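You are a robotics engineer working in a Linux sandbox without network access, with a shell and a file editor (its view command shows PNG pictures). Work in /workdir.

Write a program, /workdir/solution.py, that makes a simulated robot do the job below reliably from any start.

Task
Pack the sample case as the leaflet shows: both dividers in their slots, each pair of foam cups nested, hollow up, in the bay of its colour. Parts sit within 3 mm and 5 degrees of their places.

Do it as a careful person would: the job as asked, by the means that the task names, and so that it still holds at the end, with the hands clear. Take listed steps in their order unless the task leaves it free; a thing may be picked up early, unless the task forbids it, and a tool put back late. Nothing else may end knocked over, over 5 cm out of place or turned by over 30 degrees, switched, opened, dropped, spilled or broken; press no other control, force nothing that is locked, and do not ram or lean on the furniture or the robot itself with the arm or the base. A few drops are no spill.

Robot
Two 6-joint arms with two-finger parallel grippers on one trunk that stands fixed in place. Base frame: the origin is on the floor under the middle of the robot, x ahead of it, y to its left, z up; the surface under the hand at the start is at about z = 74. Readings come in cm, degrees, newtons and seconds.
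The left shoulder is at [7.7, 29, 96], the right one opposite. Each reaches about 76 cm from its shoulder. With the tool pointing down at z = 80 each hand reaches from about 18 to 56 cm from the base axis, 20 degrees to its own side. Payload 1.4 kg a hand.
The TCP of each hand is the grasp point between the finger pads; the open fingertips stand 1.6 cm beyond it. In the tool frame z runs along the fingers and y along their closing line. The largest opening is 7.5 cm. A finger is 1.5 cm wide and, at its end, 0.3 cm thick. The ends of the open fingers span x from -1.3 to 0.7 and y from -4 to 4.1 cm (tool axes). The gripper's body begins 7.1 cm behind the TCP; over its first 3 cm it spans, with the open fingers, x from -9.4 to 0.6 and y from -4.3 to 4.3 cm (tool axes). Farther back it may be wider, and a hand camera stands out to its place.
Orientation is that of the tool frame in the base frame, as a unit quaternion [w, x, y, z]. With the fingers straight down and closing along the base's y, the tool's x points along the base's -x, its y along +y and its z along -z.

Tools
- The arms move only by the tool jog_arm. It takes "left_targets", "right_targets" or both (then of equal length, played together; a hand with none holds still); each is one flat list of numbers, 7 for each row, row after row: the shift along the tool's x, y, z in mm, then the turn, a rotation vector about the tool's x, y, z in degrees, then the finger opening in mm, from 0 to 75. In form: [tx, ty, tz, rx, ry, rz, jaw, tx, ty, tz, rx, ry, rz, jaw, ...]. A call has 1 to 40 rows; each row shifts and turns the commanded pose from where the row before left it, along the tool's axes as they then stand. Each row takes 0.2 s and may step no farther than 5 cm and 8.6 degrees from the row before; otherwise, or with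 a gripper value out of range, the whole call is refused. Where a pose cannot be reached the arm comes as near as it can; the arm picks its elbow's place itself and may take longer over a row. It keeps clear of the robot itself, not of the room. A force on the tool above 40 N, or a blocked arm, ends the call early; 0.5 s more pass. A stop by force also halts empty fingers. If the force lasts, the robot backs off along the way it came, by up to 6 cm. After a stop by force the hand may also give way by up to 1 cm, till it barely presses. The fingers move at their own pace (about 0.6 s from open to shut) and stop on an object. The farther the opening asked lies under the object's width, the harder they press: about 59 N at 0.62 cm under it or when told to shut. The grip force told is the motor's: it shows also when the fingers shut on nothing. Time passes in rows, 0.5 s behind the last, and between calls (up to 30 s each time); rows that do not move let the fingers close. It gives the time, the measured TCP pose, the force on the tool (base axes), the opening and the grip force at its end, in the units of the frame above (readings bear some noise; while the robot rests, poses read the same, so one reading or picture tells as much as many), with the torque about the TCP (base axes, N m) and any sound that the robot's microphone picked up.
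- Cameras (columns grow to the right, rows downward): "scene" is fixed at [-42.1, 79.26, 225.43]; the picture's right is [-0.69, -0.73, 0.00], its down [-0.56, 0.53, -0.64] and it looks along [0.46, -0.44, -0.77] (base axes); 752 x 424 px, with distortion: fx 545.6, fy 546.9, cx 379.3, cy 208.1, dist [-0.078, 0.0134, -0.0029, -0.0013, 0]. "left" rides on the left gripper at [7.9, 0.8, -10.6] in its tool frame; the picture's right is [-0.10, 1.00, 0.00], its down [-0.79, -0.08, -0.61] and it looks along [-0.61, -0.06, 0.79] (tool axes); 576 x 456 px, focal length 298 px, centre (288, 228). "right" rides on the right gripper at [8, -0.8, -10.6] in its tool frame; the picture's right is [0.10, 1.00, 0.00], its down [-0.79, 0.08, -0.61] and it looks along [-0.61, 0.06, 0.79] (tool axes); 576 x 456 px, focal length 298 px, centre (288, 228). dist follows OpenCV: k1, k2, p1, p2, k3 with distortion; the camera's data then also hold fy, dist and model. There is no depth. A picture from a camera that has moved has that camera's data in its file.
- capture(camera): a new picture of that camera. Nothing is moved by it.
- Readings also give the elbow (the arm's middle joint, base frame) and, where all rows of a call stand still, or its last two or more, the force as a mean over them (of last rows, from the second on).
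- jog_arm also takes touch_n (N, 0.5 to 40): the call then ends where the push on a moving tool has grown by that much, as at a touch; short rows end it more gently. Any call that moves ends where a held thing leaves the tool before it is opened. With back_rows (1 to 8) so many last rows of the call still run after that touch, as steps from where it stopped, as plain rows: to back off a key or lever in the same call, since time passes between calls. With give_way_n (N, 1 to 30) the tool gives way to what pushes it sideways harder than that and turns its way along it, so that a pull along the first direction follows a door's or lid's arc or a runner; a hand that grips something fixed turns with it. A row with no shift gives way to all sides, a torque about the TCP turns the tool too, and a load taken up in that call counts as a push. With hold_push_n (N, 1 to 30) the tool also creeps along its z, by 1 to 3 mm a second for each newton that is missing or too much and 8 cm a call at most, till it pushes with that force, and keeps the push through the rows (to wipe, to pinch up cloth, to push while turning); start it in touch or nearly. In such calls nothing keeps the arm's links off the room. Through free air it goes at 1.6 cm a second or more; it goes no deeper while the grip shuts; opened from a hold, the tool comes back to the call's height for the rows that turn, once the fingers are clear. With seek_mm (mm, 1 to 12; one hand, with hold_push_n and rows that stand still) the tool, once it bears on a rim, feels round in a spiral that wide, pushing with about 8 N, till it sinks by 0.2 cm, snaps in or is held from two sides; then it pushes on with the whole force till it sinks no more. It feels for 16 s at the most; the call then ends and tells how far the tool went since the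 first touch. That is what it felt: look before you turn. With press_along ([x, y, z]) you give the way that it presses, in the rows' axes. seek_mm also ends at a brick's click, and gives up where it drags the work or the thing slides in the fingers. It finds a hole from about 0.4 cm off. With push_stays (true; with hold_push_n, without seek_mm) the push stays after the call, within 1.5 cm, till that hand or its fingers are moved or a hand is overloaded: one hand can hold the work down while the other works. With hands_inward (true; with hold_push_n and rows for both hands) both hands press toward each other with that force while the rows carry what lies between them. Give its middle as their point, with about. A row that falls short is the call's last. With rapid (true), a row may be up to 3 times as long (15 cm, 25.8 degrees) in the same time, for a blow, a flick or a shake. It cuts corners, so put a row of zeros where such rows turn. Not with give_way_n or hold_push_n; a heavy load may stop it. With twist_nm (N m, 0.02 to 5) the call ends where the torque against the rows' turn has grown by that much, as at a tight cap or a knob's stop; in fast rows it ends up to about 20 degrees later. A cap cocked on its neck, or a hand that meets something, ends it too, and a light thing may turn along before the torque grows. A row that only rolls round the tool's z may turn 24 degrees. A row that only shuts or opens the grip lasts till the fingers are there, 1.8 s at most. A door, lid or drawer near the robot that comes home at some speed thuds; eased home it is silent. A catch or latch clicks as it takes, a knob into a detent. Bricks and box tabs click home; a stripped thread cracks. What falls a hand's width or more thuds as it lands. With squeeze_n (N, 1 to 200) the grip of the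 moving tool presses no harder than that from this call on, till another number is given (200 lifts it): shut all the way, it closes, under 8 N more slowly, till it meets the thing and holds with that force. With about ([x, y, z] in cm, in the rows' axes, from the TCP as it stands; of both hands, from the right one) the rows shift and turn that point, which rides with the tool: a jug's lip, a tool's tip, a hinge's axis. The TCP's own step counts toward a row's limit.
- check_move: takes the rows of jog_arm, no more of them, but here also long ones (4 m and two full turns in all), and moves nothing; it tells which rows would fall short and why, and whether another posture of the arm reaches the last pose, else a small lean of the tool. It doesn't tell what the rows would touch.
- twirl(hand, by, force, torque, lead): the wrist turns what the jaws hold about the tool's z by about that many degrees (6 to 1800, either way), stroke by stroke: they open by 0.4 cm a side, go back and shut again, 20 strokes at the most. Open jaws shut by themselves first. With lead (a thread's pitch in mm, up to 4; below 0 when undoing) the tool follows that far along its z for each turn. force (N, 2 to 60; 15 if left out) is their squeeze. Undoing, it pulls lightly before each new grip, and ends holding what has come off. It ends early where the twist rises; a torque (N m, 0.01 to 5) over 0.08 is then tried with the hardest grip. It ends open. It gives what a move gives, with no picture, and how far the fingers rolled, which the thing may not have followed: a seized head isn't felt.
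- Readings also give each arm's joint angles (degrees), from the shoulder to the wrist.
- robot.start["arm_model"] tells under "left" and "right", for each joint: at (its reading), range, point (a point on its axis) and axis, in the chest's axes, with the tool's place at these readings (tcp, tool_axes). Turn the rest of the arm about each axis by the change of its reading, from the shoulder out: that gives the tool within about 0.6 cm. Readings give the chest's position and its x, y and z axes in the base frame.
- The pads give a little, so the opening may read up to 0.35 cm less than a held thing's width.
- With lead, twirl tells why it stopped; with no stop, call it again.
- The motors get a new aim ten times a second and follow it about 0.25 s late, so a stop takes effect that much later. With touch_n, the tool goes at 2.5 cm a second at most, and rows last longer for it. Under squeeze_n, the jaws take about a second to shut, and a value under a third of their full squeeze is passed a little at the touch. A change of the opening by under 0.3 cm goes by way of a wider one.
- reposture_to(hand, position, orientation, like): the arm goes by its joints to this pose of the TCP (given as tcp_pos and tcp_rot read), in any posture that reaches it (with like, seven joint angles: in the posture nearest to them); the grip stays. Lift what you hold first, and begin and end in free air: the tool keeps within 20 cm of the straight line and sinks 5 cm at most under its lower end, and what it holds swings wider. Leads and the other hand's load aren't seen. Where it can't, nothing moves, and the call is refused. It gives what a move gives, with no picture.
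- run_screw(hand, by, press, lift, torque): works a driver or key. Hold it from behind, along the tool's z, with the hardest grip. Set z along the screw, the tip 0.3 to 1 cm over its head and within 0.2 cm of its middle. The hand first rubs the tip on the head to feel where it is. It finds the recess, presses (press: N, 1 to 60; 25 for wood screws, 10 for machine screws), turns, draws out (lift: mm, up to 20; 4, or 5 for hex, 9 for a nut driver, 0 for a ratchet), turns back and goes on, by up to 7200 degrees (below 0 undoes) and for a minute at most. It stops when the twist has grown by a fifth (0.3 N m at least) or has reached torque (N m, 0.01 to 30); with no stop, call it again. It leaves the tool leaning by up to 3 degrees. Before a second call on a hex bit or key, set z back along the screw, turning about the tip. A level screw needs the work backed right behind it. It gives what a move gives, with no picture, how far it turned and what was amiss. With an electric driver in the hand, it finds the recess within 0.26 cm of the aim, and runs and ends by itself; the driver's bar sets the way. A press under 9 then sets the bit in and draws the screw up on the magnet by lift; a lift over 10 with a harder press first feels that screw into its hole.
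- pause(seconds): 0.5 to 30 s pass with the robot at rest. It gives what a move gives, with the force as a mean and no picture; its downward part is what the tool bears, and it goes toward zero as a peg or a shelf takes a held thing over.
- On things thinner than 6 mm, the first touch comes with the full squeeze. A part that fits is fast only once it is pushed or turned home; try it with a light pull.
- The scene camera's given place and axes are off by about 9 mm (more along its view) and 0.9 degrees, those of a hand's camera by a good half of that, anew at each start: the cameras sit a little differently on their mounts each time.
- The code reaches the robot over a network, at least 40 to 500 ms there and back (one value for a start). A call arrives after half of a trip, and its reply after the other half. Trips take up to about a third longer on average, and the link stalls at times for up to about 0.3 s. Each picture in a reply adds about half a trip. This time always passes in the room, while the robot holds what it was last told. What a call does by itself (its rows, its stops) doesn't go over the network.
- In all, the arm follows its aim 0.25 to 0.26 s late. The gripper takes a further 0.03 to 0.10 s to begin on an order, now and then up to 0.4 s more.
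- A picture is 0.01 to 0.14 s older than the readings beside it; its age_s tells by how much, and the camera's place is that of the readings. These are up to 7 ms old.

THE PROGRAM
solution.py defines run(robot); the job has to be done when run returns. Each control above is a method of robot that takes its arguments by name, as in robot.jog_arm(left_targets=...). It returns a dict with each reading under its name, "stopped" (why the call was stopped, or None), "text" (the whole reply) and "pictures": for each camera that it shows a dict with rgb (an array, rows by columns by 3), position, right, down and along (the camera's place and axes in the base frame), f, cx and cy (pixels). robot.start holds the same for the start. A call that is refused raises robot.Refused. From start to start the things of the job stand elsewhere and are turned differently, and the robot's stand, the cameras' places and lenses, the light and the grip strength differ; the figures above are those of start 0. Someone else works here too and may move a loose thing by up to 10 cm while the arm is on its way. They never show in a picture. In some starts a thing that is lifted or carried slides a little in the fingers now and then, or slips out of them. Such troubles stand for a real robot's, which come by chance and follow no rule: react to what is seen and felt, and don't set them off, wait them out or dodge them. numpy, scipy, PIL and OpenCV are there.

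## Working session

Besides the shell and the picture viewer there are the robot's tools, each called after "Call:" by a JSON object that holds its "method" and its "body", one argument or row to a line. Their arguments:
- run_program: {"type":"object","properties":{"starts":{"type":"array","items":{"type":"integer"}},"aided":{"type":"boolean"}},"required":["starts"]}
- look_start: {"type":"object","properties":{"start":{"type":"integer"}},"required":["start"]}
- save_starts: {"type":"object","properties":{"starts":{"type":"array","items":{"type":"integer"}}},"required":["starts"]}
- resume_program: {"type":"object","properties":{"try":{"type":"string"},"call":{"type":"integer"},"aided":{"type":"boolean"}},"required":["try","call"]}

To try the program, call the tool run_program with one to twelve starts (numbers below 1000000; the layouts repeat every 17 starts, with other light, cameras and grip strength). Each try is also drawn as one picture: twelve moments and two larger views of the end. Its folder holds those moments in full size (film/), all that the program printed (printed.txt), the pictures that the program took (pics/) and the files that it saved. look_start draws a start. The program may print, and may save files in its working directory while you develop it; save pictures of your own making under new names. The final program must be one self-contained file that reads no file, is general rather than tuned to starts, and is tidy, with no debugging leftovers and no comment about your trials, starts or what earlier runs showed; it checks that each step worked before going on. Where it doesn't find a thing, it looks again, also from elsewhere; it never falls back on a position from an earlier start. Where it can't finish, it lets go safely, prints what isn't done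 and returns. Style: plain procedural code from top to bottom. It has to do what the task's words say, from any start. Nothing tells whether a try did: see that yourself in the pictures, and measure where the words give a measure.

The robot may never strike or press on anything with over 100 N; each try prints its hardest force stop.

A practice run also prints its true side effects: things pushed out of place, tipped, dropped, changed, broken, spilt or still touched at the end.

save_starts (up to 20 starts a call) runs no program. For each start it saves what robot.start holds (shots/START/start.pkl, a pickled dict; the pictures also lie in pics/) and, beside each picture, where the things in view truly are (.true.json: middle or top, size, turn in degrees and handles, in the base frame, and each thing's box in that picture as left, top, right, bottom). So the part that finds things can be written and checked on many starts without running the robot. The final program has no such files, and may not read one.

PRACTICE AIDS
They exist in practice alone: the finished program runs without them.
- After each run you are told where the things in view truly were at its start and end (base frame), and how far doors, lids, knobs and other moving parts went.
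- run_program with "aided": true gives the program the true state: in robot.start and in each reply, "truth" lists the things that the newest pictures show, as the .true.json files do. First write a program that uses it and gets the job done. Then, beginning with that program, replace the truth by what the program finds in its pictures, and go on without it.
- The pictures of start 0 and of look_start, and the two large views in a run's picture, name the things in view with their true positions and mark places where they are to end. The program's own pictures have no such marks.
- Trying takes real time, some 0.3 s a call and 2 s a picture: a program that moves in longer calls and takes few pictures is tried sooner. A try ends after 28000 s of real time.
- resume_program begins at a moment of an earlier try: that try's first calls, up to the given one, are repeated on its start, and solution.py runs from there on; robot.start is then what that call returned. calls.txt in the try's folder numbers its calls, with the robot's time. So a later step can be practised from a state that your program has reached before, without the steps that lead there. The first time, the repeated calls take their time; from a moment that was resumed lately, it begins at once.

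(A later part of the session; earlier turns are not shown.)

```bash
cd /workdir/dev; cat p6_calib.py p7_find.py
```

```text
# ---------------------------------------------------------------- learning the arms' flaws from the case

def convincing(fit, count=120):
    return fit['share'] > 0.6 and fit['count'] > count


def sighting(arm, view, fit):
    """What one picture of the case says: the reading, the case as the camera saw it, and the weight of that."""
    spread = np.linalg.inv(fit['information'] + 1e-6 * np.eye(6)) + np.linalg.inv(loose(0.06, 0.12) ** 2)
    return dict(arm=arm, view=view, read=view['read'], seen=inverse(view['pose']) @ fit['pose'],
                weight=np.linalg.cholesky(np.linalg.inv(spread)).T, discs=disc_tones(view, fit['pose']))


def calibrate(world, sightings):
    """Fit both arms' flaws and the case's place to the sightings. Gives the worst misfit, in standard deviations."""
    def adopt(values):
        world['case']['pose'] = shift(*values[:2]) @ turn(z=values[2])
        misfits = []
        for arm, flaws in zip(world['arms'], values[3:].reshape(2, -1)):
            arm['flaws'] = FLAW_USUAL + FLAW_SPREAD * flaws
            own = [s for s in sightings if s['arm'] is arm]
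            if own:
                read, seen, weight = [np.array([s[key] for s in own]) for key in ('read', 'seen', 'weight')]
                miss = offset(true_tool(arm, read) @ camera_seat(arm) @ seen, world['case']['pose'])
                misfits.append(np.einsum('nij,nj->ni', weight, miss).ravel())
            if arm['tips'] is not None:
                misfits.append((apply(camera_seat(arm), arm['tips']) - TIP * UP) / 0.03)
        return np.concatenate(misfits)

    case = world['case']['pose']
    start = np.r_[case[:2, 3], heading(case), *[(arm['flaws'] - FLAW_USUAL) / FLAW_SPREAD for arm in world['arms']]]
    best = least_squares(lambda values: np.r_[adopt(values), values[3:]], start, max_nfev=5).x
    return np.abs(adopt(best)).max()


def measure_tips(arm, sightings):
    """Note where, counted from the camera, the pictures show the middle between the open fingertips."""
    views = [dict(s['view'], pose=camera_seat(arm)) for s in sightings if s['arm'] is arm]
    fit = fit_edges(np.eye(4), views, lambda T, view, reach: [(moved_edges(T, FINGER_EDGES), -GREY, None)],
                    (14, 10, 7, 5, 3, 2, 2), hinged(np.eye(4), shift(z=1), 0.5, 0.1))
    log('tips', arm['hand'], offset(fit['pose'], np.eye(4)), fit['count'], fit['share'])
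    arm['tips'] = apply(inverse(camera_seat(arm)) @ fit['pose'], TIP * UP) if convincing(fit) else None


def first_sighting(world, arm):
    """Look for the case from one high viewpoint after another."""
    for x, y in itertools.product((44, 56, 34), (0, 18, -18)):
        distance, slant, yaw = grid([36, 40, 44], [25, 32, 39, 46], np.arange(-60, 61, 10))
        target = [x, y, 0] if world['case']['pose'] is None else world['case']['pose'][:3, 3] + [x - 44, y, 0]
        choices = best_first(world, arm, viewpoints(arm, target, distance, slant, yaw), (distance + slant) / 30)
        if not travel(world, arm, choices, jaw=10 * WIDE):
            continue
        view = look(world, arm)
        fit = search_case(world, view, 4)
        if convincing(fit, 250):
            if world['case']['pose'] is None:
                world['home'] = world['case']['pose'] = levelled(fit['pose'])
            return sighting(arm, view, fit)
    raise Trouble('the case is not to be seen')


def further_sighting(world, arm, sightings):
    """See the case from the posture that differs most from those so far."""
    distance, slant, yaw, twist = grid([24, 29, 34], [5, 18, 31, 44], np.arange(-180, 180, 15), [-40, -20, 0, 20, 40])
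    poses = viewpoints(arm, world['case']['pose'][:3, 3], distance, slant, yaw, twist)
    earlier = posture(arm, np.array([s['read'] for s in sightings if s['arm'] is arm]))
    novelty = length((posture(arm, poses)[:, None] - earlier) * [2, 1.5, 1, 1, 1, 0.5]).min(1)
    if not travel(world, arm, best_first(world, arm, poses, -np.minimum(novelty, 45 * len(earlier)), room=10)):
        return []
    view = look(world, arm)
    fit = fit_case(world, view, world['case']['pose'], (10, 7, 5, 3, 2, 2), loose(1.5, 3))
    if not convincing(fit, 200):
        fit = search_case(world, view, 3)
    return [sighting(arm, view, fit)] if convincing(fit, 200) else []


def learn_arms(world):
    """Calibrate both arms on the case and on their own fingers; begin anew if the pictures disagree, as when the case is moved meanwhile."""
    for attempt in range(3):
        sightings = []
        for arm, count in zip(world['arms'] * 2, (6, 7, 1)):
            take_over(world, arm)
            for _ in range(count):
                known = sum(s['arm'] is arm for s in sightings)
                world['doubt'] = 2.5 if known < 3 else 1.0
                sightings += further_sighting(world, arm, sightings) if known else [first_sighting(world, arm)]
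                misfit = calibrate(world, sightings)
                if attempt == 0 and misfit < 5:
                    world['home'] = world['case']['pose']
                log('calib', arm['hand'], len(sightings), misfit, world['case']['pose'][:2, 3], heading(world['case']['pose']))
        for arm in world['arms']:
            measure_tips(arm, sightings)
        if calibrate(world, sightings) < 5 and len(sightings) >= 11 and all(arm['tips'] is not None for arm in world['arms']):
            left, right = [apply(mounting(arm), arm['base']) - arm['base'] for arm in world['arms']]
            world.update(doubt=0.0, platform=shift(*(left + right) / 2) @ turn(z=right[0] - left[0]))
            for arm in world['arms']:
                arm['discs'] = np.nanmedian([s['discs'] for s in sightings if s['arm'] is arm], axis=0)
            return
    raise Trouble('the pictures of the case do not agree with each other')


def make_world(robot):
    return dict(arms=[make_arm(robot, hand) for hand in HANDS], case=dict(pose=None), things=[], home=shift(38),
                platform=np.eye(4), doubt=2.5)


# ---------------------------------------------------------------- finding cups and dividers

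# For each divider: the colour mix that rises toward it, its tint, and its heading in the case.
DIVIDERS = {'blue': dict(key=np.array([-0.7, -0.3, 1.0]), tint=[-0.5, -0.9], yaw=90),
            'yellow': dict(key=np.array([0.5, 0.5, -1.0]), tint=[0.25, 0.9], yaw=0)}


def bowl_points(x, y):
    return stack(x, y, np.interp(np.hypot(x, y), *CUP_INSIDE.T))


def through_mouth(points, eye):
    """Which points inside a cup can be seen from the eye, both in the cup's frame."""
    rise = eye[..., 2:] - points[..., 2:]
    crossing = points + (eye - points) * (CUP_TOP - points[..., 2:]) / np.where(np.abs(rise) < 1e-6, 1e-6, rise)
    return (length(crossing[..., :2]) < CUP_RADIUS - 0.2) & (eye[..., 2] > CUP_TOP)


def cup_tone(view, T, boxes=(), cups=()):
    """The usual tone of the inside of a cup at T, or None where too little of it shows."""
    points = bowl_points(*np.vstack([ring(r, 0, 24) for r in (2, 3, 4)])[:, :2].T)
    points = apply(T, points[through_mouth(points, apply(inverse(T), view['pose'][:3, 3]))])
    points = points[in_sight(view, points, boxes, cups)] if len(points) else points
    return np.median(tone(sample(view['image'], project(view, points))), axis=0) if len(points) > 8 else None


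def cup_edges(T, view):
    """A cup's outline along its rim and along its wall, the borders of its stripe, and the soft edge of its near rim."""
    eye = apply(inverse(T), view['pose'][:3, 3])
    uv = project(view, apply(T, CUP_HULL))
    hull = CUP_HULL[cv2.convexHull(uv.astype(np.float32), returnPoints=False)[:, 0]]
    ahead = np.roll(hull, -1, 0) - hull
    long = length(ahead) > 0.9
    points = np.vstack([hull, hull[long] + ahead[long] / 2])
    outline = np.c_[points, unit(np.vstack([np.cross(UP, hull), ahead[long]])), 2.3 * UP - points]
    on_rim = points[:, 2] > CUP_TOP - 0.01
    stripe = []
    for side in (-1, 1):
        line = bowl_points(np.arange(-4.65, 4.7, 0.3), side * STRIPE)
        rows = np.c_[line, unit(np.gradient(line, axis=0)), np.tile([0, side, 0], (len(line), 1))]
        stripe.append(rows[through_mouth(line, eye)])
    near = CUP_RIM[length(CUP_RIM[:, None, :3] - points[on_rim]).min(1, initial=9) > 0.3]
    return [moved_edges(T, edges) for edges in (outline[on_rim], outline[~on_rim], np.vstack(stripe), near)]


def fit_cup(world, views, T, weight, cup=None, reaches=NARROW):
    """Fit a cup. One that is nested shows no wall of its own, so that its near rim has to stand in."""
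    boxes, known = solids(world, [cup])
    cups = [other for other in known if length(other[:3, 3] - T[:3, 3]) > 5]
    nested = cup is not None and any(length(other[:3, 3] - T[:3, 3]) < 2.5 for other in known)

    def outline(T, view, reach):
        rim, wall, stripe, near = [visible(view, edges, boxes, cups) for edges in cup_edges(T, view)]
        inside = cup_tone(view, T, boxes, cups)
        parts = [(rim, None, inside), (stripe, None, inside)]
        if reach < (5 if nested else 3):
            parts.append((near, None, inside))
        if reach < 10 and not nested:
            parts.append((wall, None, None))
        return parts
    fit = fit_edges(T, views, outline, reaches, weight)
    fit['tone'] = cup_tone(views[0], fit['pose'], boxes, cups)
    fit['stripe'] = stripe_contrast(views[0], fit['pose'])
    return fit


def stripe_contrast(view, T):
    """How well the picture shows a stripe where a cup at T would have it."""
    x = np.arange(-4.2, 4.3, 0.6)
    lines = [bowl_points(x, y) for y in (0, -1, 1)]
    eye = apply(inverse(T), view['pose'][None, :3, 3])
    uv = [project(view, apply(T, line)) for line in lines]
    seen = through_mouth(lines[0], eye) & (sample(view['free'], uv[0]) > 0.9)
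    middle, left, right = [tone(sample(view['image'], each)) for each in uv]
    contrast = np.minimum(length(middle - left), length(middle - right)) - 0.7 * length(left - right)
    return (np.clip(contrast, 0, 0.3) * seen).sum(-1) / (seen.sum(-1) + 2)


def good_cup(fit, count=45):
    return fit['share'] > 0.7 and fit['count'] > count and fit['stripe'] > 0.025 and fit['tone'] is not None


def cup_near(world, view, T, cup=None):
    """The best fit of a cup whose rim appears about where that of a level cup at T would."""
    tilt, toward, yaw = grid([0, 14, 28], np.radians(np.arange(0, 360, 45)), np.arange(0, 180, 4))
    rim = shift(z=CUP_TOP - 0.4)
    poses = T @ rim @ turn(tilt * np.cos(toward), tilt * np.sin(toward)) @ turn(z=yaw) @ inverse(rim)
    contrast = stripe_contrast(view, poses)
    fits = []
    while len(fits) < 5 and contrast.max() > 0.015 and not any(good_cup(f) and f['share'] > 0.85 for f in fits):
        k = np.argmax(contrast * ((tilt == 0) | bool(fits)))
        fits.append(fit_cup(world, [view], poses[k], loose([2, 2, 0.7], [12, 12, 10]), cup))
        contrast[(tilt == tilt[k]) & ((toward == toward[k]) | (tilt == 0))] = 0
    return max(fits, key=lambda fit: fit['share'] * good_cup(fit), default=None)


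def cups_in(world, view):
    """Fits of all the cups that stand in the picture."""
    found = []
    for score, T in search(view, [CUP_RIM], [0], 10):
        if score > 14 and all(length(T[:2, 3] - fit['pose'][:2, 3]) > 6 for fit in found):
            fit = cup_near(world, view, T)
            if fit and good_cup(fit) and -1.5 < fit['pose'][2, 3] < 5:
                found.append(fit)
    return found


def divider_edges(T, view):
    """The edges of a divider's outline and of its upper face, each marked toward the inside."""
    eye = apply(inverse(T), view['pose'][:3, 3])
    upper = np.argmax(np.abs(T[2, :3]))
    pixels = 2 * PLATE[[1, 2, 1]] * np.abs(eye) / (eye @ eye) * view['f']
    facing = (np.abs(eye) > PLATE) & ((pixels > 7) | [True, upper == 1, True])
    edges = []
    for axis, a, b in itertools.permutations(range(3)):
        for sa, sb in itertools.product((-1, 1), repeat=2):
            front, beside = facing[a] and sa * eye[a] > 0, facing[b] and sb * eye[b] > 0
            if front and (not beside or a == upper and pixels[a] > 4):
                start = PLATE * (sa * np.eye(3)[a] + sb * np.eye(3)[b] - np.eye(3)[axis])
                step = (0.5, 0.1, 0.25)[axis]
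                edges.append(edge(start, start + 2 * PLATE * np.eye(3)[axis], -sb * np.eye(3)[b], step))
    return moved_edges(T, np.vstack(edges))


def fit_divider(world, views, T, weight, divider, reaches=(10, 7, 5, 3, 2, 2)):
    boxes, cups = solids(world, [divider])

    def outline(T, view, reach):
        key = DIVIDERS[divider['name']]['key'] if reach > 2 else None
        return [(visible(view, divider_edges(T, view), boxes, cups), key, None)]
    return fit_edges(T, views, outline, reaches, weight)


def good_divider(fit, count=50):
    return fit['share'] > 0.7 and fit['count'] > count


def divider_colour(view, divider):
    """How strongly each pixel has the divider's colour."""
    along = unit(DIVIDERS[divider['name']]['tint'])
    tint = tone(view['image'])[..., 1:] - view['discs'][3, 1:]
    return np.clip(tint @ along - 2 * np.abs(tint @ [along[1], -along[0]]) - 0.22, 0, 0.2).astype(np.float32)


def divider_in(world, view, divider):
    """The best fit of the divider, standing or lying with both its ends in the picture, or None."""
    colour = divider_colour(view, divider)
    fits = []
    for middle in (shift(z=PLATE[2]), shift(z=PLATE[1]) @ turn(x=90)):
        top = np.abs(middle[:3, :3] @ PLATE) * [[1, 1, 2], [-1, 1, 2], [-1, -1, 2], [1, -1, 2], [1, 1, 2]]
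        outline = np.vstack([edge(a, b, UP) for a, b in zip(top, top[1:])])
        for score, T in search(dict(view, image=np.dstack([300 * colour] * 3)), [outline], np.arange(0, 180, 3), 3):
            if score < 10 or apply(inverse(world['home']), T[:3, 3])[0] > CASE_OUT + 2:
                continue
            T = T @ middle
            fit = fit_divider(world, [view], T, hinged(T, T, [1.5, 0.7, 0.3], [0.3, 0.5, 3]), divider)
            face = apply(fit['pose'], stack(*grid(np.linspace(-10.7, 10.7, 12), [0], [0.5, 2])))
            seen = in_sight(view, face, *solids(world, [divider]))
            coloured = seen & (sample(colour, project(view, face)) > 0)
            if good_divider(fit) and coloured[:2].any() and coloured[-2:].any() and coloured.sum() > 0.6 * seen.sum():
                fits.append(fit)
    return max(fits, key=lambda fit: fit['count'] * fit['share'], default=None)


def measure_platform(world, views):
    """Find the dark front face of the robot's platform, under whose edge things may stand."""
    half = PLATFORM[1]
    edges = np.vstack([edge([half[0], -30, z], [half[0], 30, z], -np.sign(z) * UP, 0.4) for z in (half[2], -half[2])])
    expected = world['platform'] @ PLATFORM[0]
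    fits = [fit_edges(shift(x) @ expected, [view], lambda T, view, _: [(visible(view, moved_edges(T, edges)), -GREY, None)],
                      (8, 5, 3, 2), loose([1, 0.01, 0.15], [0.2, 0.01, 1]))
            for view in views for x in np.arange(-2, 2.1, 0.5)]
    shifts, support = np.array([[fit['pose'][0, 3] - expected[0, 3], fit['count'] * fit['share']] for fit in fits]).T
    votes = support * (np.abs(shifts[:, None] - shifts) < 0.35)
    best = votes[votes.sum(1).argmax()]
    if best.sum() > 80:
        world['platform'] = shift(np.average(shifts, weights=best)) @ world['platform']
```

```bash
cd /workdir/dev; cat p8_grip.py p9_track.py
```

```text
# ---------------------------------------------------------------- choosing grips

LEAN, CUP_DEPTH = 33.0, 0.55
OPEN = {'cup': 2.0, 'divider': 1.5}
LOOSE = {'cup': 0.85, 'divider': 0.9}
SHUT = 0.5
HEADROOM = {'cup': 0.9, 'divider': 2.2}


def cup_grips():
    """Tool poses in a cup's frame that pinch its rim, twice (as taken and as held), and their costs."""
    azimuth, flip, twist = grid(np.arange(0, 360, 3), [0, 180], [0, 10, 20])
    wall = turn(z=azimuth) @ shift(0, 4.97, 3.62) @ turn(x=180 - LEAN) @ turn(z=flip)
    grips = wall @ shift(z=CUP_DEPTH) @ turn(y=-twist) @ shift(-0.15, 0, -TIP)
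    return grips, grips, twist / 40


def divider_grips():
    """Tool poses in a standing divider's frame, the poses once it hangs free between the pads, and their costs."""
    along, flip, pitch, lean = grid([-6, -4.5, -3, 3, 4.5, 6], [0, 180], [-20, -10, 0, 10, 20],
                                    [0, -10, 10, -20, 20, -26, 26, -32, 32])
    top = shift(along, 0, PLATE[2] - np.where(lean == 0, 1.0, 0.45))
    hand = turn(z=flip) @ turn(y=180 - pitch) @ shift(0.3, 0, -0.8)
    holds = top @ hand
    end_unseen = inverse(holds)[:, 0, 3] > 0
    return top @ turn(x=lean) @ hand, holds, np.abs(along) / 15 + np.abs(pitch) / 40 + np.abs(lean) / 3 + end_unseen


def backed(T, height=CLUTTER_TOP + 1.2):
    """The tool drawn back along its fingers until their tips stand at the given height."""
    tip = T[..., 2, 3] + TIP * T[..., 2, 2]
    return T @ shift(z=-np.maximum(height - tip, 2) / np.maximum(-T[..., 2, 2], 0.4))


def way_up(world, thing, T):
    """Three shifts that take a thing from T up into free air, out from the platform's edge if it stands near that."""
    skin = apply(T, SKIN[thing['kind']])
    first, margin = (0.4, 1.2) if thing['kind'] == 'cup' else (1.7, 4.5)
    away = max(0, apply(world['platform'] @ PLATFORM[0], PLATFORM[1])[0] + margin - skin[:, 0].min())
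    rise = max(CLUTTER_TOP + HEADROOM[thing['kind']] - skin[:, 2].min(), 2 * first)
    return shift([0, away, away], 0, [first, 1.4 * first, rise])


def release_tools(thing, goal, holds):
    """Tool poses for letting go at the goal. An upper cup stays high enough for the outer finger to clear the lower
    one, and a little beyond it, because its far side drops first."""
    if not goal['layer']:
        return shift(z=0.1 if thing['kind'] == 'cup' else 0.05) @ place_of(goal) @ holds
    tips = apply(holds, finger_section(TIP, 0, 1)[[0, 2]])
    depth = (stack(CUP_RADIUS - length(tips[..., :2]), 3.6 - tips[..., 2]) @ [0.545, 0.839]).max(-1)
    lift = np.clip((depth + 0.1) / 0.839 - NESTED, 0.08, 0.6)
    outward = unit(tips.mean(-2) * [1, 1, 0])
    return place_of(goal) @ pose(np.eye(3), lift[..., None] * (UP - 0.2 * outward)) @ holds


def cups_under(world, thing, T):
    """The other cups that stand where the thing at T would be nested in them."""
    return [t for t in world['things'] if t['kind'] == 'cup' and t is not thing and t['pose'] is not None
            and length(place_of(t)[:3, 3] - T[:3, 3]) < 3.5]


def rating(world, arm, thing, T, tools, width, enough):
    """Cost of taking or leaving the thing at T with each of the tool poses: infinite without reach or room there, on
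    the way that the open fingers take, and on the way with the thing."""
    touched = [thing] + cups_under(world, thing, T)
    empty = np.stack([tools, tools @ shift(z=-1), backed(tools)], axis=1)
    laden = way_up(world, thing, T) @ tools[:, None]
    room = joint_room(arm, reading_for(arm, np.concatenate([empty, laden], axis=1))).min(1)
    gap = np.full(len(tools), -1.0)
    some = room > 3
    if some.any():
        gap[some] = clearance(world, arm, tools[some], width, touched)
        some &= gap > enough
    if some.any():
        gap[some] = np.minimum(clearance(world, arm, empty[some], width, touched).min(1),
                               clearance(world, arm, laden[some], SHUT, touched).min(1))
    cost = np.maximum(0, 1 - room / 18) ** 2 * 3 + np.maximum(0, 1 - gap / (0.4 + 3 * max(enough, 0))) * 2
    return np.where(gap > enough, cost, np.inf)


def goal_rating(world, arm, thing, goal, holds, enough=0.0):
    return rating(world, arm, thing, place_of(goal), release_tools(thing, goal, holds), LOOSE[thing['kind']], enough)


def best_move(world, thing, goals):
    """The cheapest way to take a thing to one of the goals, or None. In the case the fingers open only a little.
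    Grips that have failed before cost extra, and so do those close to the rim of a cup underneath."""
    start = place_of(thing)
    grips, holds, base = cup_grips() if thing['kind'] == 'cup' else divider_grips()
    width, enough = (LOOSE[thing['kind']], -0.03) if over_case(world, start) else (OPEN[thing['kind']], 0.25)
    for failed in thing['failed']:
        distance, angle = apart(grips, failed)
        base = base + 2 * ((distance < 2) & (angle < 30))
    for cup in cups_under(world, thing, start):
        above = apply(inverse(place_of(cup)) @ start @ grips, finger_section(TIP, 0, 1))[..., 2].min(-1) - CUP_TOP
        base = base + 6 * np.clip(0.3 - above, 0, 1)
    best = dict(cost=np.inf)
    for arm in world['arms']:
        taking = base + rating(world, arm, thing, start, start @ grips, width, enough)
        some = np.flatnonzero(np.isfinite(taking))
        for goal in goals if len(some) else ():
            cost = taking[some] + goal_rating(world, arm, thing, goal, holds[some])
            if cost.min() < best['cost']:
                k = some[cost.argmin()]
                best = dict(cost=cost.min(), arm=arm, thing=thing, grip=grips[k], hold=holds[k], width=width)
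    return best if np.isfinite(best['cost']) else None


def over_case(world, T):
    return np.abs(apply(inverse(world['case']['pose']), T[:3, 3])[:2]).max() < CASE_OUT


def places_of(world, thing):
    """Where the thing belongs in the case; either end may point either way."""
    if thing['kind'] == 'divider':
        place = shift(z=FLOOR + PLATE[2]) @ turn(z=DIVIDERS[thing['name']]['yaw'])
    else:
        place = shift(*BAYS[thing['bay'], :2], FLOOR + NESTED * thing['layer']) @ turn(z=90)
    return [dict(pose=place @ turn(z=yaw), carrier=world['case'], layer=thing['layer']) for yaw in (0, 180)]


def free_spots(world, cup, near):
    """Goals on the board where a cup can wait, the roomiest ones close to the point `near`."""
    spots = apply(world['home'], stack(*grid(np.arange(-14, 7, 2), np.arange(-38, 39, 2)), 0))
    boxes, cups = solids(world, [cup])
    room = distance_to(spots + 3.5 * UP, boxes + [(world['platform'] @ shift(z=-3) @ PLATFORM[0], PLATFORM[1])], cups, -20)
    inside = np.abs(apply(inverse(world['case']['pose']), spots)[:, :2]).max(1) < CASE_OUT
    clips = np.abs(apply(inverse(world['home']), spots)[:, 1]) < 15
    cost = np.where(inside | clips | (room < 6), np.inf, length(spots - near) / 10 - np.minimum(room, 9))
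    goals = []
    for _ in range(2):
        if np.isfinite(cost).any():
            spot = spots[cost.argmin()]
            goals += [dict(pose=shift(*spot[:2]) @ turn(z=yaw), carrier=None, layer=0) for yaw in range(0, 360, 45)]
            cost[length(spots - spot) < 12] = np.inf
    return goals


# ---------------------------------------------------------------- keeping track of things

AIMED_AT, ACCEPTED = 0.24, 0.3


def make_things():
    """A thing's pose is None while it is missing. `packed` is None until it has been inspected where it now is."""
    things = [dict(kind='divider', name=name) for name in DIVIDERS]
    things += [dict(kind='cup', name=name, bay=bay) for bay, name in enumerate(BAY_NAMES) for _ in (0, 1)]
    return [dict(thing, pose=None, carrier=None, last=None, packed=None, layer=0, failed=[], inspections=0) for thing in things]


def called(thing):
    return f"{thing['name']} {thing['kind']}"


def twin(world, thing):
    """The other thing of the same colour, if there is one."""
    return next((t for t in world['things'] if t['name'] == thing['name'] and t is not thing), None)


def lose(thing):
    thing.update(last=place_of(thing)[:3, 3], pose=None, carrier=None, packed=None)


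def bay_of(view, fit):
    """The bay whose colour disc is most like the cup that was fitted."""
    return np.argmin(length((fit['tone'] + [0.12, 0, 0] - view['discs']) * [0.6, 1, 1]))


def fit_thing(world, views, T, weight, thing, reaches=NARROW):
    if thing['kind'] == 'cup':
        fit = fit_cup(world, views, T, weight, thing, reaches)
        return dict(fit, good=good_cup(fit, 35))
    fit = fit_divider(world, views, T, weight, thing, reaches)
    return dict(fit, good=good_divider(fit, 12))


def sight_case(world, view):
    """The case's pose as this picture shows it, or None if it is not about where it was."""
    fits = []
    for x, y in ((0, 0), (0.4, 0), (-0.4, 0), (0, 0.4), (0, -0.4)):
        T = levelled(world['case']['pose']) @ shift(x, y)
        fits.append(fit_case(world, view, T, (7, 5, 3, 2, 2), loose([0.3, 0.3, 0.15], [0.3, 0.3, 0.7])))
        if fits[0]['least'] > 0.72 or fits[0]['count'] < 40:
            break
    fit = max(fits, key=lambda fit: fit['count'] * (1.1 if fit is fits[0] else 1))
    log('   case', offset(fit['pose'], world['case']['pose']), fit['count'], fit['share'], fit['least'], len(fits))
    return fit['pose'] if fit['share'] > 0.62 and fit['least'] > 0.5 else None


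def at_rest(world, view, fit, cup):
    """A cup's pose from its fit; one that is nearly level is taken to stand on its foot."""
    T = fit['pose']
    if tilt_of(T) < 7:
        T = levelled(T @ shift(z=CUP_TOP), T[2, 3])
        T = fit_cup(world, [view], T, loose([0.5, 0.5, 0.3], [0.1, 0.1, 5]), cup, (4, 3, 2))['pose']
    return T


def notice(world, view):
    """Note the cups and the missing dividers that the picture shows."""
    for fit in cups_in(world, view):
        pair = [t for t in world['things'] if t.get('bay') == bay_of(view, fit)]
        distances = [5 if t['pose'] is None else length(place_of(t)[:3, 3] - fit['pose'][:3, 3]) for t in pair]
        for distance, k in sorted(zip(distances, range(2))):
            cup = pair[k]
            if cup['carrier'] is None:
                put(cup, at_rest(world, view, fit, cup))
                log('   noticed', cup['name'], distance, cup['pose'][:3, 3], tilt_of(cup['pose']))
            if cup['carrier'] is None or distance < 4:
                break
    for divider in world['things'][:2]:
        fit = divider_in(world, view, divider) if divider['pose'] is None else None
        if fit:
            put(divider, fit['pose'])
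            log('   noticed', divider['name'], fit['pose'][:3, 3], heading(fit['pose']), tilt_of(fit['pose']))


def look_at(world, target, slants=(0, 10, 20, 30, 40), distances=(30, 34), toward=None):
    """A picture of the target, taken by a free hand and, if given, looking about toward that heading; or None."""
    distance, slant, yaw, twist = grid(distances, slants, np.arange(-180, 180, 15), [0, 20, -20])
    askew = wrap(yaw, 90) / 80 if toward is None else wrap(yaw - toward) / 40
    penalty = np.abs(slant - slants[0]) / 25 + np.abs(distance - distances[0]) / 20 + np.abs(askew)
    for arm in world['arms'] if target[1] > 0 else world['arms'][::-1]:
        poses = viewpoints(arm, target, distance, slant, yaw, twist)
        if arm['thing'] is None and (joint_room(arm, reading_for(arm, poses)) > 5).any():
            take_over(world, arm)
            if travel(world, arm, best_first(world, arm, poses, penalty), jaw=0):
                return look(world, arm)
    return None


def survey(world, wanted, enough=all):
    """Look over the table until enough of the wanted things are found, first near where one was last."""
    spots = [(-16, 0), (-8, 24), (-11, 41), (8, 39), (-8, -24), (-11, -41), (8, -39), (8, 21), (8, -21), (0, 0)]
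    spots = apply(world['home'], [(x, y, 2) for x, y in spots])
    for near in [thing['last'] for thing in wanted if thing['last'] is not None][:1]:
        spots = np.vstack([[near[0], near[1], 2], spots[np.argsort(length(spots - near))]])
    views = []
    for slants, spot in itertools.product(((0, 10, 20, 30, 40), (40, 30, 20)), spots):
        if enough(thing['pose'] is not None for thing in wanted):
            break
        view = look_at(world, spot, slants, (34, 30))
        if view is not None:
            notice(world, view)
            views.append(view)
    return views


def find_case(world):
    """Look at the case from above, and search for it if it has been moved. Gives the picture."""
    for x, y in ((0, 0), (0, 12), (0, -12), (-10, 0)):
        view = look_at(world, world['case']['pose'][:3, 3] + [x, y, 2], (15, 25, 35), (34, 30, 38))
        if view is not None:
            case = sight_case(world, view)
            if case is None:
                fit = search_case(world, view, 0)
                case = fit['pose'] if convincing(fit) else None
            if case is not None:
                world['case']['pose'] = case
                return view
    raise Trouble('the case is not to be seen')


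def inspect(world, view, thing, limit):
    """Measure a thing in the case and note whether it sits within `limit` of its place. Tells whether it was seen.
    An upper cup also tells of the lower one: their walls have the same centre."""
    fit = fit_thing(world, [view], place_of(thing), loose(0.4, 3), thing)
    if not fit['good'] or thing['kind'] == 'cup' and bay_of(view, fit) != thing['bay']:
        log('INSPECT unseen', called(thing), fit['count'], fit['share'], fit.get('stripe'), fit.get('tone'))
        return False
    T = fit['pose']
    goal = min(map(place_of, places_of(world, thing)), key=lambda goal: apart(T, goal)[1])
    if thing['kind'] == 'divider':
        marks, extra = [[-9, 0, 2], [9, 0, 2]], 0
    elif thing['layer']:
        marks, extra = np.outer([0, 1.8, CUP_BALL], UP), np.array([0.05, 0, 0.02])
    else:
        marks, extra = np.outer([2.5], UP), 0
    misses = apply(T, marks) - apply(goal, marks)
    misses = np.maximum(length(misses[:, :2]) - extra, np.abs(misses[:, 2]) - 0.08)
    thing['packed'] = bool(misses.max() < limit and apart(T, goal)[1] < 16 * limit)
    put(thing, goal if thing['packed'] and thing['kind'] == 'divider' else T, world['case'])
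    log('INSPECT', called(thing), thing['layer'], thing['packed'], misses, offset(T, goal), fit['count'], fit['share'])
    return True


def inspect_closely(world, thing, limit):
    """Inspect a thing in the case from the side, from one viewpoint after another until it is seen."""
    middle = place_of(thing)[:3, 3]
    first = heading(place_of(thing)) + 70 if thing['kind'] == 'divider' else -90 * np.sign(middle[1])
    for toward in first + np.array([0, 120, 240]):
        slants, distances = ((20, 30, 40), (21, 24, 28)) if thing['kind'] == 'cup' else ((35, 45, 25), (28, 32))
        view = look_at(world, middle + 2 * UP, slants, distances, toward)
        case = None if view is None else sight_case(world, view)
        if case is not None:
            world['case']['pose'] = case
            if inspect(world, view, thing, limit):
                return
    lose(thing)


def review(world):
    """Find the case anew, check what is packed and not covered, and note what else has got into the picture."""
    view = find_case(world)
    doubtful = []
    for thing in world['things']:
        other = twin(world, thing)
        covered = other is not None and other['packed'] and other['layer'] > thing['layer']
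        if thing['packed'] and not covered and not (inspect(world, view, thing, ACCEPTED) and thing['packed']):
            doubtful.append(thing)
    for thing in doubtful:
        inspect_closely(world, thing, ACCEPTED)
    if not all(thing['packed'] for thing in world['things']):
        notice(world, view)
```

```bash
cd /workdir/dev; cat pa_handle.py pb_main.py
```

```text
# ---------------------------------------------------------------- handling

SQUEEZE = 15
# The jaws read less than the first width when they are empty, and more than the second on more than one wall.
GRIP_WIDTHS = (0.135, 0.58)


def firmly(stopped):
    if stopped:
        raise Trouble(f'the arm was stopped ({stopped})')


def sight_resting(world, arm, thing):
    """Look at a thing that the hand is about to take, and make sure that it is about where it was thought to be."""
    view, before = look(world, arm), place_of(thing)
    play = ([0.6, 0.6, 0.3], [3, 3, 4]) if thing['kind'] == 'cup' else ([0.3, 0.4, 0.1], [0.3, 0.3, 1])
    fit = fit_thing(world, [view], before, hinged(before, before, *play), thing)
    log('   resting', thing['name'], offset(fit['pose'], before), fit['count'], fit['share'], fit['good'])
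    if not fit['good']:
        lose(thing)
        raise Trouble(f'the {called(thing)} is not where it was')
    put(thing, fit['pose'], thing['carrier'])
    distance, angle = apart(fit['pose'], before)
    if distance > 1.0 or angle > 9:
        raise Trouble(f'the {called(thing)} has shifted')


def feel_held(arm):
    """Tell by the jaws' width whether the hand still holds its thing, and note its loss."""
    if arm['thing'] is not None and arm['width'] < GRIP_WIDTHS[0]:
        lose(arm['thing'])
        arm['thing'] = None
    return arm['thing'] is not None


def sight_held(world, arm, views):
    """Measure how the thing sits in the fingers. Its own hand's camera sees a divider only edge on."""
    thing, pads = arm['thing'], true_tool(arm) @ shift(0, 0, 1.1)
    if not feel_held(arm):
        raise Trouble(f'the {called(thing)} is not in the fingers')
    edge_on = thing['kind'] == 'divider' and len(views) == 1
    if edge_on:
        play, slips = ([0.3, 0.15, 0.02], [0.2, 0.2, 1.5]), np.zeros((1, 6))
    elif thing['kind'] == 'divider':
        play = ([0.5, 0.15, 0.3], [2, 5, 2.5])
        slips = stack(*grid([0, 0.7, -0.7], [0], [0, 0.5], [0], [0, 5, -5, 11, -11, 18, -18, 27, -27], [0]))
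    else:
        play = ([0.5, 0.2, 0.3], [4, 5, 4])
        slips = stack(*grid([0], [0], [0], [0, 12, -12], [0, 11, -11, 24, -24, 40, -40], [0, 12, -12]))
    fits = []
    for slip in slips[np.argsort(length(slips * [12, 12, 12, 1, 1, 1]))]:
        T = pads @ nudged(np.eye(4), slip) @ inverse(pads) @ place_of(thing)
        fits.append(fit_thing(world, views, T, hinged(T, pads, *play), thing, BROAD if thing['kind'] == 'cup' else NARROW))
        if max(fit['good'] * fit['share'] for fit in fits) > 0.82 - 0.01 * len(fits):
            break
    fit = max(fits, key=lambda fit: fit['good'] * fit['share'] * fit['count'])
    log('   held', thing['name'], hinged(fit['pose'], pads, 1, 1) @ offset(fit['pose'], place_of(thing)), fit['count'], fit['share'], fit['good'], len(fits), 'width', arm['width'])
    if fit['good']:
        put(thing, fit['pose'], arm)
    elif not edge_on:
        raise Trouble(f'the {called(thing)} cannot be made out in the fingers')


def pick_up(world, move):
    """Take the thing with the planned grip and lift it clear."""
    arm, thing, grip = move['arm'], move['thing'], move['grip']
    log('move', called(thing), arm['hand'], move['cost'])
    thing['failed'].append(grip)
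    take_over(world, arm)
    if not travel(world, arm, backed(place_of(thing) @ grip), jaw=10 * move['width']):
        raise Trouble(f'there is no free way to the {called(thing)}')
    for back in (2, 0):
        sight_resting(world, arm, thing)
        tool = place_of(thing) @ grip @ shift(z=-back)
        firmly(slide(arm, tool, 0.8))
        settle(arm, tool, 0.12 if back else 0.06, 3)
    if apart(true_tool(arm), tool)[0] > 0.25:
        raise Trouble(f'the fingers do not get to the {called(thing)}')
    start = place_of(thing)
    for cup in cups_under(world, thing, start):
        cup['packed'] = None
    set_jaw(arm, 0, squeeze_n=SQUEEZE)
    log('   at grip', offset(true_tool(arm), tool), arm['width'])
    if not GRIP_WIDTHS[0] < arm['width'] < GRIP_WIDTHS[1]:
        set_jaw(arm, 10 * move['width'])
        lose(thing)
        raise Trouble(f'the fingers did not shut on the {called(thing)} as they should')
    thing.update(carrier=arm, pose=inverse(move['hold']), packed=None, origin=start)
    arm['thing'] = thing
    for lift in way_up(world, thing, start):
        firmly(slide(arm, lift @ tool, 1.0))
    jog(arm, rest=2)
    sight_held(world, arm, [look(world, arm)])
    thing['failed'].pop()


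def tool_for(arm, goal, lift=np.eye(4)):
    """The tool pose that holds the thing ready to be let go at the goal, shifted by lift."""
    return lift @ release_tools(arm['thing'], goal, inverse(arm['thing']['pose']))


def post_watcher(world, arm, goal):
    """Bring the other hand's camera to where it sees the face of the divider that the arm is about to insert."""
    other, T = partner(world, arm), place_of(goal)
    distance, slant, yaw, twist = grid([26, 30, 34, 38], [40, 48, 56, 64], np.arange(-180, 180, 10), [0, 20, -20])
    poses = viewpoints(other, T[:3, 3] + 3 * UP, distance, slant, yaw, twist)
    askew = np.abs(wrap(yaw - heading(T) - 90, 90))
    eyes = (poses @ other['seat'])[:, :3, 3]
    targets = apply(T, [[-11, 0, 4], [0, 0, 4], [11, 0, 4]])
    sights = targets + np.linspace(0.15, 1, 8)[:, None, None] * (eyes[:, None, None] - targets)
    balls, radii = arm_balls(arm, true_tool(arm))
    hidden = ((length(sights[..., None, :] - balls) - radii).min((1, 3)) < 1).sum(1)
    penalty = (askew / 35) ** 2 + distance / 12 + np.abs(slant - 56) / 25 + 2 * hidden
    clear = joint_room(other, reading_for(other, poses)) > 5
    clear[clear] = partner_gap(world, other, poses[clear], tool_for(arm, goal)) > 1.5
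    if not travel(world, other, best_first(world, other, poses[clear], penalty[clear]), jaw=0):
        raise Trouble('the other hand finds no place to watch from')


def sight_work(world, arm, goal, watched=False):
    """Measure the case and the held thing anew, if `watched` with the other hand's camera as well."""
    views = [look(world, arm)]
    if goal['carrier'] is not None:
        case = sight_case(world, views[0])
        if case is None:
            raise Trouble('the case is not where it was')
        world['case']['pose'] = case
    if watched:
        view = look(world, partner(world, arm))
        seen = sight_case(world, view)
        if seen is None:
            raise Trouble('the other hand does not see the case')
        views.append(dict(view, pose=world['case']['pose'] @ inverse(seen) @ view['pose']))
    sight_held(world, arm, views)


def steer(world, arm, goal, height, within, tries):
    """Bring the held thing to a height over its goal, and correct it by the pictures. Tells how far off it stays."""
    thing = arm['thing']
    divider = thing['kind'] == 'divider'
    for _ in range(tries):
        tool = tool_for(arm, goal, shift(z=height))
        firmly(slide(arm, tool, 0.8))
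        settle(arm, tool, 0.5 * within, 11 if divider else 5, 5 if tries > 1 else 1)
        sight_work(world, arm, goal, divider)
        wanted = tool_for(arm, goal, shift(z=height)) @ thing['pose']
        skin = SKIN[thing['kind']]
        miss = length((apply(place_of(thing), skin) - apply(wanted, skin)) * [1, 1, 0.6]).max()
        log('   at', height, 'miss', miss, offset(place_of(thing), wanted), 'tool', offset(true_tool(arm), tool))
        if miss < within:
            break
    return miss


def let_go(arm):
    """Open the fingers a little, if they hold something, and draw them out along themselves."""
    thing = arm['thing']
    if thing is not None:
        put(thing, place_of(thing))
        set_jaw(arm, 10 * LOOSE[thing['kind']])
        arm['thing'] = None
    tool = true_tool(arm)
    if tool[2, 3] + TIP * tool[2, 2] < CLUTTER_TOP + 0.6:
        slide(arm, tool @ shift(z=-1.6), 0.5)
        slide(arm, backed(tool))
        jog(arm, rest=1)


def set_down(world, arm, goal):
    """Carry the held thing to the goal, lower it under the cameras' watch, let it go and see how it sits."""
    thing = arm['thing']
    high = way_up(world, thing, place_of(goal))[-1]
    take_over(world, arm)
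    if not travel(world, arm, tool_for(arm, goal, high)):
        raise Trouble(f'there is no free way for the {called(thing)}')
    sight_work(world, arm, goal)
    if thing['kind'] == 'divider':
        post_watcher(world, arm, goal)
        sight_work(world, arm, goal, True)
        for height, within, tries in ((4.85, 0.1, 6), (3.8, 0.25, 1), (1.8, 0.3, 1), (0, 0.2, 2)):
            if steer(world, arm, goal, height, within, tries) > 2 * within:
                raise Trouble(f'the {called(thing)} does not go into its slots')
    else:
        steer(world, arm, goal, high[2, 3] - 1, 0.4, 2)
        if steer(world, arm, goal, 0.8, 0.15 if goal['carrier'] else 0.4, 3) > 0.5:
            raise Trouble(f'the {called(thing)} does not get down to its place')
        tool = tool_for(arm, goal)
        firmly(slide(arm, tool, 0.5))
        settle(arm, tool, 0.06, 4)
        log('   release', offset(true_tool(arm), tool), 'lift', (tool @ thing['pose'])[2, 3] - place_of(goal)[2, 3], 'gap', clearance(world, arm, true_tool(arm), LOOSE['cup'], [t for t in world['things'] if t.get('bay') == thing['bay']]), 'az', unit((true_tool(arm) - place_of(goal))[:2, 3]))
    let_go(arm)
    thing.update(pose=goal['pose'], carrier=goal['carrier'])
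    if goal['carrier'] is not None and thing['kind'] == 'cup':
        view = look(world, arm)
        case = sight_case(world, view)
        if case is not None:
            world['case']['pose'] = case
            if inspect(world, view, thing, AIMED_AT) and not thing['packed']:
                thing['packed'] = None


# ---------------------------------------------------------------- the job

def due(world):
    """The things that can serve for the first step of the leaflet that is not done."""
    for divider in world['things'][:2]:
        if not divider['packed']:
            return [divider]
    for layer, bay in itertools.product((0, 1), range(len(BAYS))):
        waiting = [t for t in world['things'] if t.get('bay') == bay and not t['packed']]
        if len(waiting) == 2 - layer:
            for cup in waiting:
                cup['layer'] = layer
            return waiting
    return []


def topmost_stray(world):
    """The highest thing that lies in the case without being packed, or None."""
    strays = [t for t in world['things'] if not t['packed'] and t['pose'] is not None and over_case(world, place_of(t))]
    return max(strays, key=lambda thing: place_of(thing)[2, 3], default=None)


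def take(world, things, aside=False):
    """Pick up one of the things with a grip for its place or, failing that, for a spot where it can be taken anew."""
    moves = [] if aside else [best_move(world, thing, places_of(world, thing)) for thing in things]
    if not any(moves) and things[0]['kind'] == 'cup':
        moves = [best_move(world, cup, free_spots(world, cup, place_of(cup)[:3, 3])) for cup in things]
    if not any(moves):
        raise Trouble(f'there is no grip for a {called(things[0])}')
    pick_up(world, min(filter(None, moves), key=lambda move: move['cost']))


def deliver(world, arm):
    """Bring the held thing to its place. A cup is set down on the board instead if it came out of the case, if it is
    not its turn, or if the grip does not allow its place."""
    thing = arm['thing']
    choices = [places_of(world, thing)]
    if thing['kind'] == 'cup':
        ready = any(t is thing for t in due(world)) and not over_case(world, thing['origin'])
        choices = ([places_of(world, thing)] if ready else []) + [free_spots(world, thing, place_of(thing)[:3, 3])]
    for goals in choices:
        costs = [goal_rating(world, arm, thing, goal, inverse(thing['pose'])[None], -0.08)[0] for goal in goals]
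        log('   deliver', np.array(costs))
        if np.isfinite(costs).any():
            set_down(world, arm, goals[np.argmin(costs)])
            return
    raise Trouble(f'the {called(thing)} cannot be set down as it is held')


def next_step(world):
    """Do the most pressing thing. Tells whether there was any."""
    holder = next((arm for arm in world['arms'] if arm['thing'] is not None), None)
    stray, wanted = topmost_stray(world), due(world)
    found = [thing for thing in wanted if thing['pose'] is not None]
    if holder is not None:
        deliver(world, holder)
    elif stray is not None and stray['packed'] is None:
        other = twin(world, stray)
        stray['layer'] = int(other is not None and bool(other['packed']))
        inspect_closely(world, stray, AIMED_AT + 0.02 * min(stray['inspections'], 3))
        stray['inspections'] += 1
    elif stray is not None:
        take(world, [stray], aside=stray['kind'] == 'cup')
    elif found:
        take(world, found)
    elif wanted:
        survey(world, wanted, any)
        if all(thing['pose'] is None for thing in wanted):
            raise Trouble(f'a {called(wanted[0])} is not to be seen')
    return bool(wanted)


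def get_clear(world):
    """Bring both hands up into free air, with what they still hold."""
    for arm in world['arms']:
        jog(arm, rest=2)
        if feel_held(arm):
            slide(arm, way_up(world, arm['thing'], place_of(arm['thing']))[-1] @ true_tool(arm), 1.0)
        else:
            let_go(arm)


def pack(world):
    """Work through the steps, taking stock after any trouble, until a last review finds everything in place."""
    troubles, shaken = 0, False
    for _ in range(90):
        try:
            if shaken:
                get_clear(world)
                review(world)
                shaken = False
            if not next_step(world):
                review(world)
                if not due(world):
                    return
        except (Trouble, world['arms'][0]['robot'].Refused) as trouble:
            print(f'Trouble: {trouble}')
            log('TROUBLE', trouble)
            troubles, shaken = troubles + 1, True
            if troubles > 10:
                raise
    raise Trouble('the parts do not come to sit in their places')


def put_back(world, arm):
    """Lower what the hand holds where it was taken from, or else where it is, until it nearly touches, and let go."""
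    thing = arm['thing']
    travel(world, arm, way_up(world, thing, thing['origin'])[-1] @ thing['origin'] @ inverse(thing['pose']))
    skin = apply(place_of(thing), SKIN[thing['kind']])
    drop = max(distance_to(skin, *solids(world, [thing])).min() - 0.2, 0)
    slide(arm, shift(z=-drop) @ true_tool(arm), 0.5, touch_n=20)
    let_go(arm)


def give_up(world):
    """Leave the hands empty and clear, as far as that can be done."""
    for arm in world['arms']:
        try:
            if feel_held(arm):
                put_back(world, arm)
            let_go(arm)
        except (Trouble, arm['robot'].Refused) as trouble:
            print(f'Trouble: {trouble}')
            set_jaw(arm, 10 * OPEN['cup'])


def run(robot):
    world = make_world(robot)
    things = make_things()
    try:
        learn_arms(world)
        world['things'] = things
        measure_platform(world, survey(world, things))
        pack(world)
        print('The case is packed.')
    except (Trouble, robot.Refused) as trouble:
        give_up(world)
        print(f'Stopped: {trouble}. Not packed:', ', '.join(called(thing) for thing in things if not thing['packed']))
```

```bash
cd /workdir/dev; cat sub.py; cat t19.py; cat lib.py; cat tr.py; cat v.py; cat mkres.py; ls /workdir; ls /workdir/tries 2>/dev/null | tail -12
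```

```text
def sub(f,a,b):
    s=open(f).read(); assert s.count(a)==1,(f,s.count(a),a); open(f,'w').write(s.replace(a,b))
def cut(f,a,b,new):
    s=open(f).read(); i=s.index(a); j=s.index(b,i+1) if b else len(s); open(f,'w').write(s[:i]+new+s[j:])
from lib import *
for s in range(17):
    W=true_world(s); out=[]; t0=time.time(); C=W['case']['pose']
    for th in W['things'][:2]:
        th['layer']=0
        m=best_move(W,th,places_of(W,th))
        out.append('None' if m is None else '%s %.1f u%.0f l%.0f'%(m['arm']['hand'][0],m['cost'],inverse(m['hold'])[0,3],np.degrees(np.arcsin(m['grip'][1,2]))))
        put(th,place_of(places_of(W,th)[0]))
    for th in W['things'][2:]:
        o=[]
        for layer in (0,1):
            th['layer']=layer; m=best_move(W,th,places_of(W,th))
            o.append(' -- ' if m is None else '%s%.1f'%(m['arm']['hand'][0],m['cost']))
        out.append('/'.join(o))
    print(s,' | '.join(out),round(time.time()-t0,1))
import glob, pickle, types, json, time, sys
for _f in sorted(glob.glob('/workdir/dev/p[0-9a-z]_*.py')): exec(compile(open(_f).read(), _f, 'exec'))
from mont import mont
np.set_printoptions(precision=2, suppress=True, linewidth=170)
def fake(s): return types.SimpleNamespace(start=pickle.load(open(f'/workdir/shots/{s}/start.pkl','rb')))
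def truth(s): return json.load(open(f'/workdir/shots/{s}/pics/000_scene.true.json'))['things']
def draw(view, pts, zoom=1, colour=(0,255,0), im=None):
    if im is None: im=cv2.resize((255*(np.clip(view['image'],0,255)[...,::-1]/255)**.8).astype(np.uint8),None,fx=zoom,fy=zoom,interpolation=cv2.INTER_CUBIC)
    if len(pts):
        for p in (project(view,pts[:,:3])+.5)*zoom-.5:
            if np.abs(p).max()<5000: cv2.circle(im,tuple((p*16).astype(int)),10,colour,-1,cv2.LINE_AA,4)
    return im
def log(*a): print(*[round(x, 2) if isinstance(x, float) else x for x in a])
def saved(run, n):
    d=pickle.load(open(f'/workdir/runs/{run}/view{n:03d}.pkl','rb')); W=d['world']; a=[x for x in W['arms'] if x['hand']==d['hand']][0]
    return W,a,make_view(W,a,d['picture']),d
class Fake:
    Refused=RuntimeError
    def __init__(s,n):
        s.start=fake(n).start; s.T={h:read_pose(s.start,h) for h in HANDS}; s.w={h:7.5 for h in HANDS}; s.rows=0
    def jog_arm(s,left_targets=None,right_targets=None,**o):
        h='left' if left_targets else 'right'
        for r in np.reshape(left_targets or right_targets,(-1,7)):
            assert length(r[:3])<50 and length(r[3:6])<8.6,r
            s.T[h]=s.T[h]@nudged(np.eye(4),r[:6]/[10,10,10,1,1,1]); s.w[h]=r[6]/10; s.rows+=1
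        q=Rotation.from_matrix(s.T[h][:3,:3]).as_quat()
        return {'stopped':None,h+'_tcp_pos':s.T[h][:3,3]+BOARD_HEIGHT*UP,h+'_tcp_rot':q[[3,0,1,2]],h+'_gripper_width':s.w[h]}
def true_world(s):
    r=Fake(s); W=make_world(r); tr=truth(s); c=[t for t in tr if t['name']=='sample case'][0]['centre']
    W.update(home=shift(c[0],c[1]),doubt=0); W['case']['pose']=W['home']
    for name,t in zip(DIVIDERS,tr[:2]): W['things'].append(dict(kind='divider',name=name,carrier=None,pose=shift(*t['centre'][:2],2.2)@turn(z=90)))
    for b,t in zip((0,0,1,1,2,2,3,3),[t for t in tr if t['name']=='foam cup']):
        side=np.sign(t['centre'][1]-c[1])
        W['things'].append(dict(kind='cup',name='cup%d'%b,bay=b,carrier=None,pose=shift(*t['centre'][:2],t['centre'][2]-74.8)@turn(x=-side*t['tilt'])@turn(z=t['yaw'])@shift(z=-1.8)))
    return W
# true poses of cups in the case whenever they change
from lib import *
run=sys.argv[1]; last={}
for f in sorted(glob.glob(f'/workdir/runs/{run}/view*.pkl')):
    d=pickle.load(open(f,'rb')); tr=d['truth']
    if not tr: continue
    if isinstance(tr,dict): tr=tr.get('things',tr)
    c=[t for t in tr if t['name']=='sample case']
    if c: C=c[0]
    out={}
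    for t in tr:
        if t['name'] in('foam cup',) and max(abs(t['centre'][0]-C['centre'][0]),abs(t['centre'][1]-C['centre'][1]))<11 and t['centre'][2]<78.6:
            e=(np.array(t['centre'])-C['centre'])@turn(z=C['yaw']+90)[:3,:3]; k=(e[0]<0)*2+(e[1]<0); 
            out.setdefault(k,[]).append('%s(%.1f %.1f %.1f y%d t%d)'%(BAY_NAMES[k][:2],t['centre'][2],*(e[:2]-5.8*np.sign(e[:2])),wrap(t['yaw']-C['yaw'],90),t['tilt']))
    s=' '.join(' '.join(sorted(v)) for k,v in out.items() if sorted(v)!=last.get(k))
    if s: print(f[-7:-4],d['who'][:16].ljust(16),C['centre'][:2],C['yaw'],s)
    last.update({k:sorted(v) for k,v in out.items()})
# v.py run n1 n2 ... : montage with the world's model drawn
from lib import *
run=sys.argv[1]; ims=[]; labs=[]; zoom=float(__import__('os').environ.get('Z',1))
for n in map(int,sys.argv[2:]):
    W,a,v,d=saved(run,n); im=draw(v,[],zoom)
    if not __import__('os').environ.get('RAW'):
        b,c=solids(W)
        draw(v,visible(v,moved_edges(W['case']['pose'],np.vstack([FLOOR_EDGES,OUTER_RIM,INNER_RIM])),b,c),zoom,im=im)
        for t in W['things']:
            if t['pose'] is None: continue
            e=np.vstack(cup_edges(place_of(t),v)) if t['kind']=='cup' else divider_edges(place_of(t),v)
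            draw(v,visible(v,e,*solids(W,[t])),zoom,(0,0,255),im)
    ims.append(im); labs.append('%d %s %s'%(n,a['hand'],d['who'][:40]))
mont(ims,'../tmp/m.png',int(__import__('os').environ.get('C',3)),1,labs)
# mkres.py run viewN -> res.py with the embedded world; prints the call number
import sys,pickle,base64,zlib
run,n=sys.argv[1],int(sys.argv[2])
d=pickle.load(open(f'/workdir/runs/{run}/view{n:03d}.pkl','rb')); W=d['world']; W.pop('truth',None)
calls=[l.split()[0] for l in open(f'/workdir/runs/{run}/calls.txt') if 'capture' in l]
import glob
first=int(sorted(glob.glob(f'/workdir/runs/{run}/view*.pkl'))[0][-7:-4])
total=len(glob.glob(f'/workdir/runs/{run}/view*.pkl'))
print('call',calls[n-first+len(calls)-total],d['who'])
open('res.py','w').write(f'''
def resumed(robot):
    import base64, zlib
    world = _pk.loads(zlib.decompress(base64.b64decode({base64.b64encode(zlib.compress(pickle.dumps(W)))!r})))
    for a in world['arms']: a['robot'] = robot
    return world
''')
__pycache__
dev
pics
runs
shots
solution.py
start0
tmp
```

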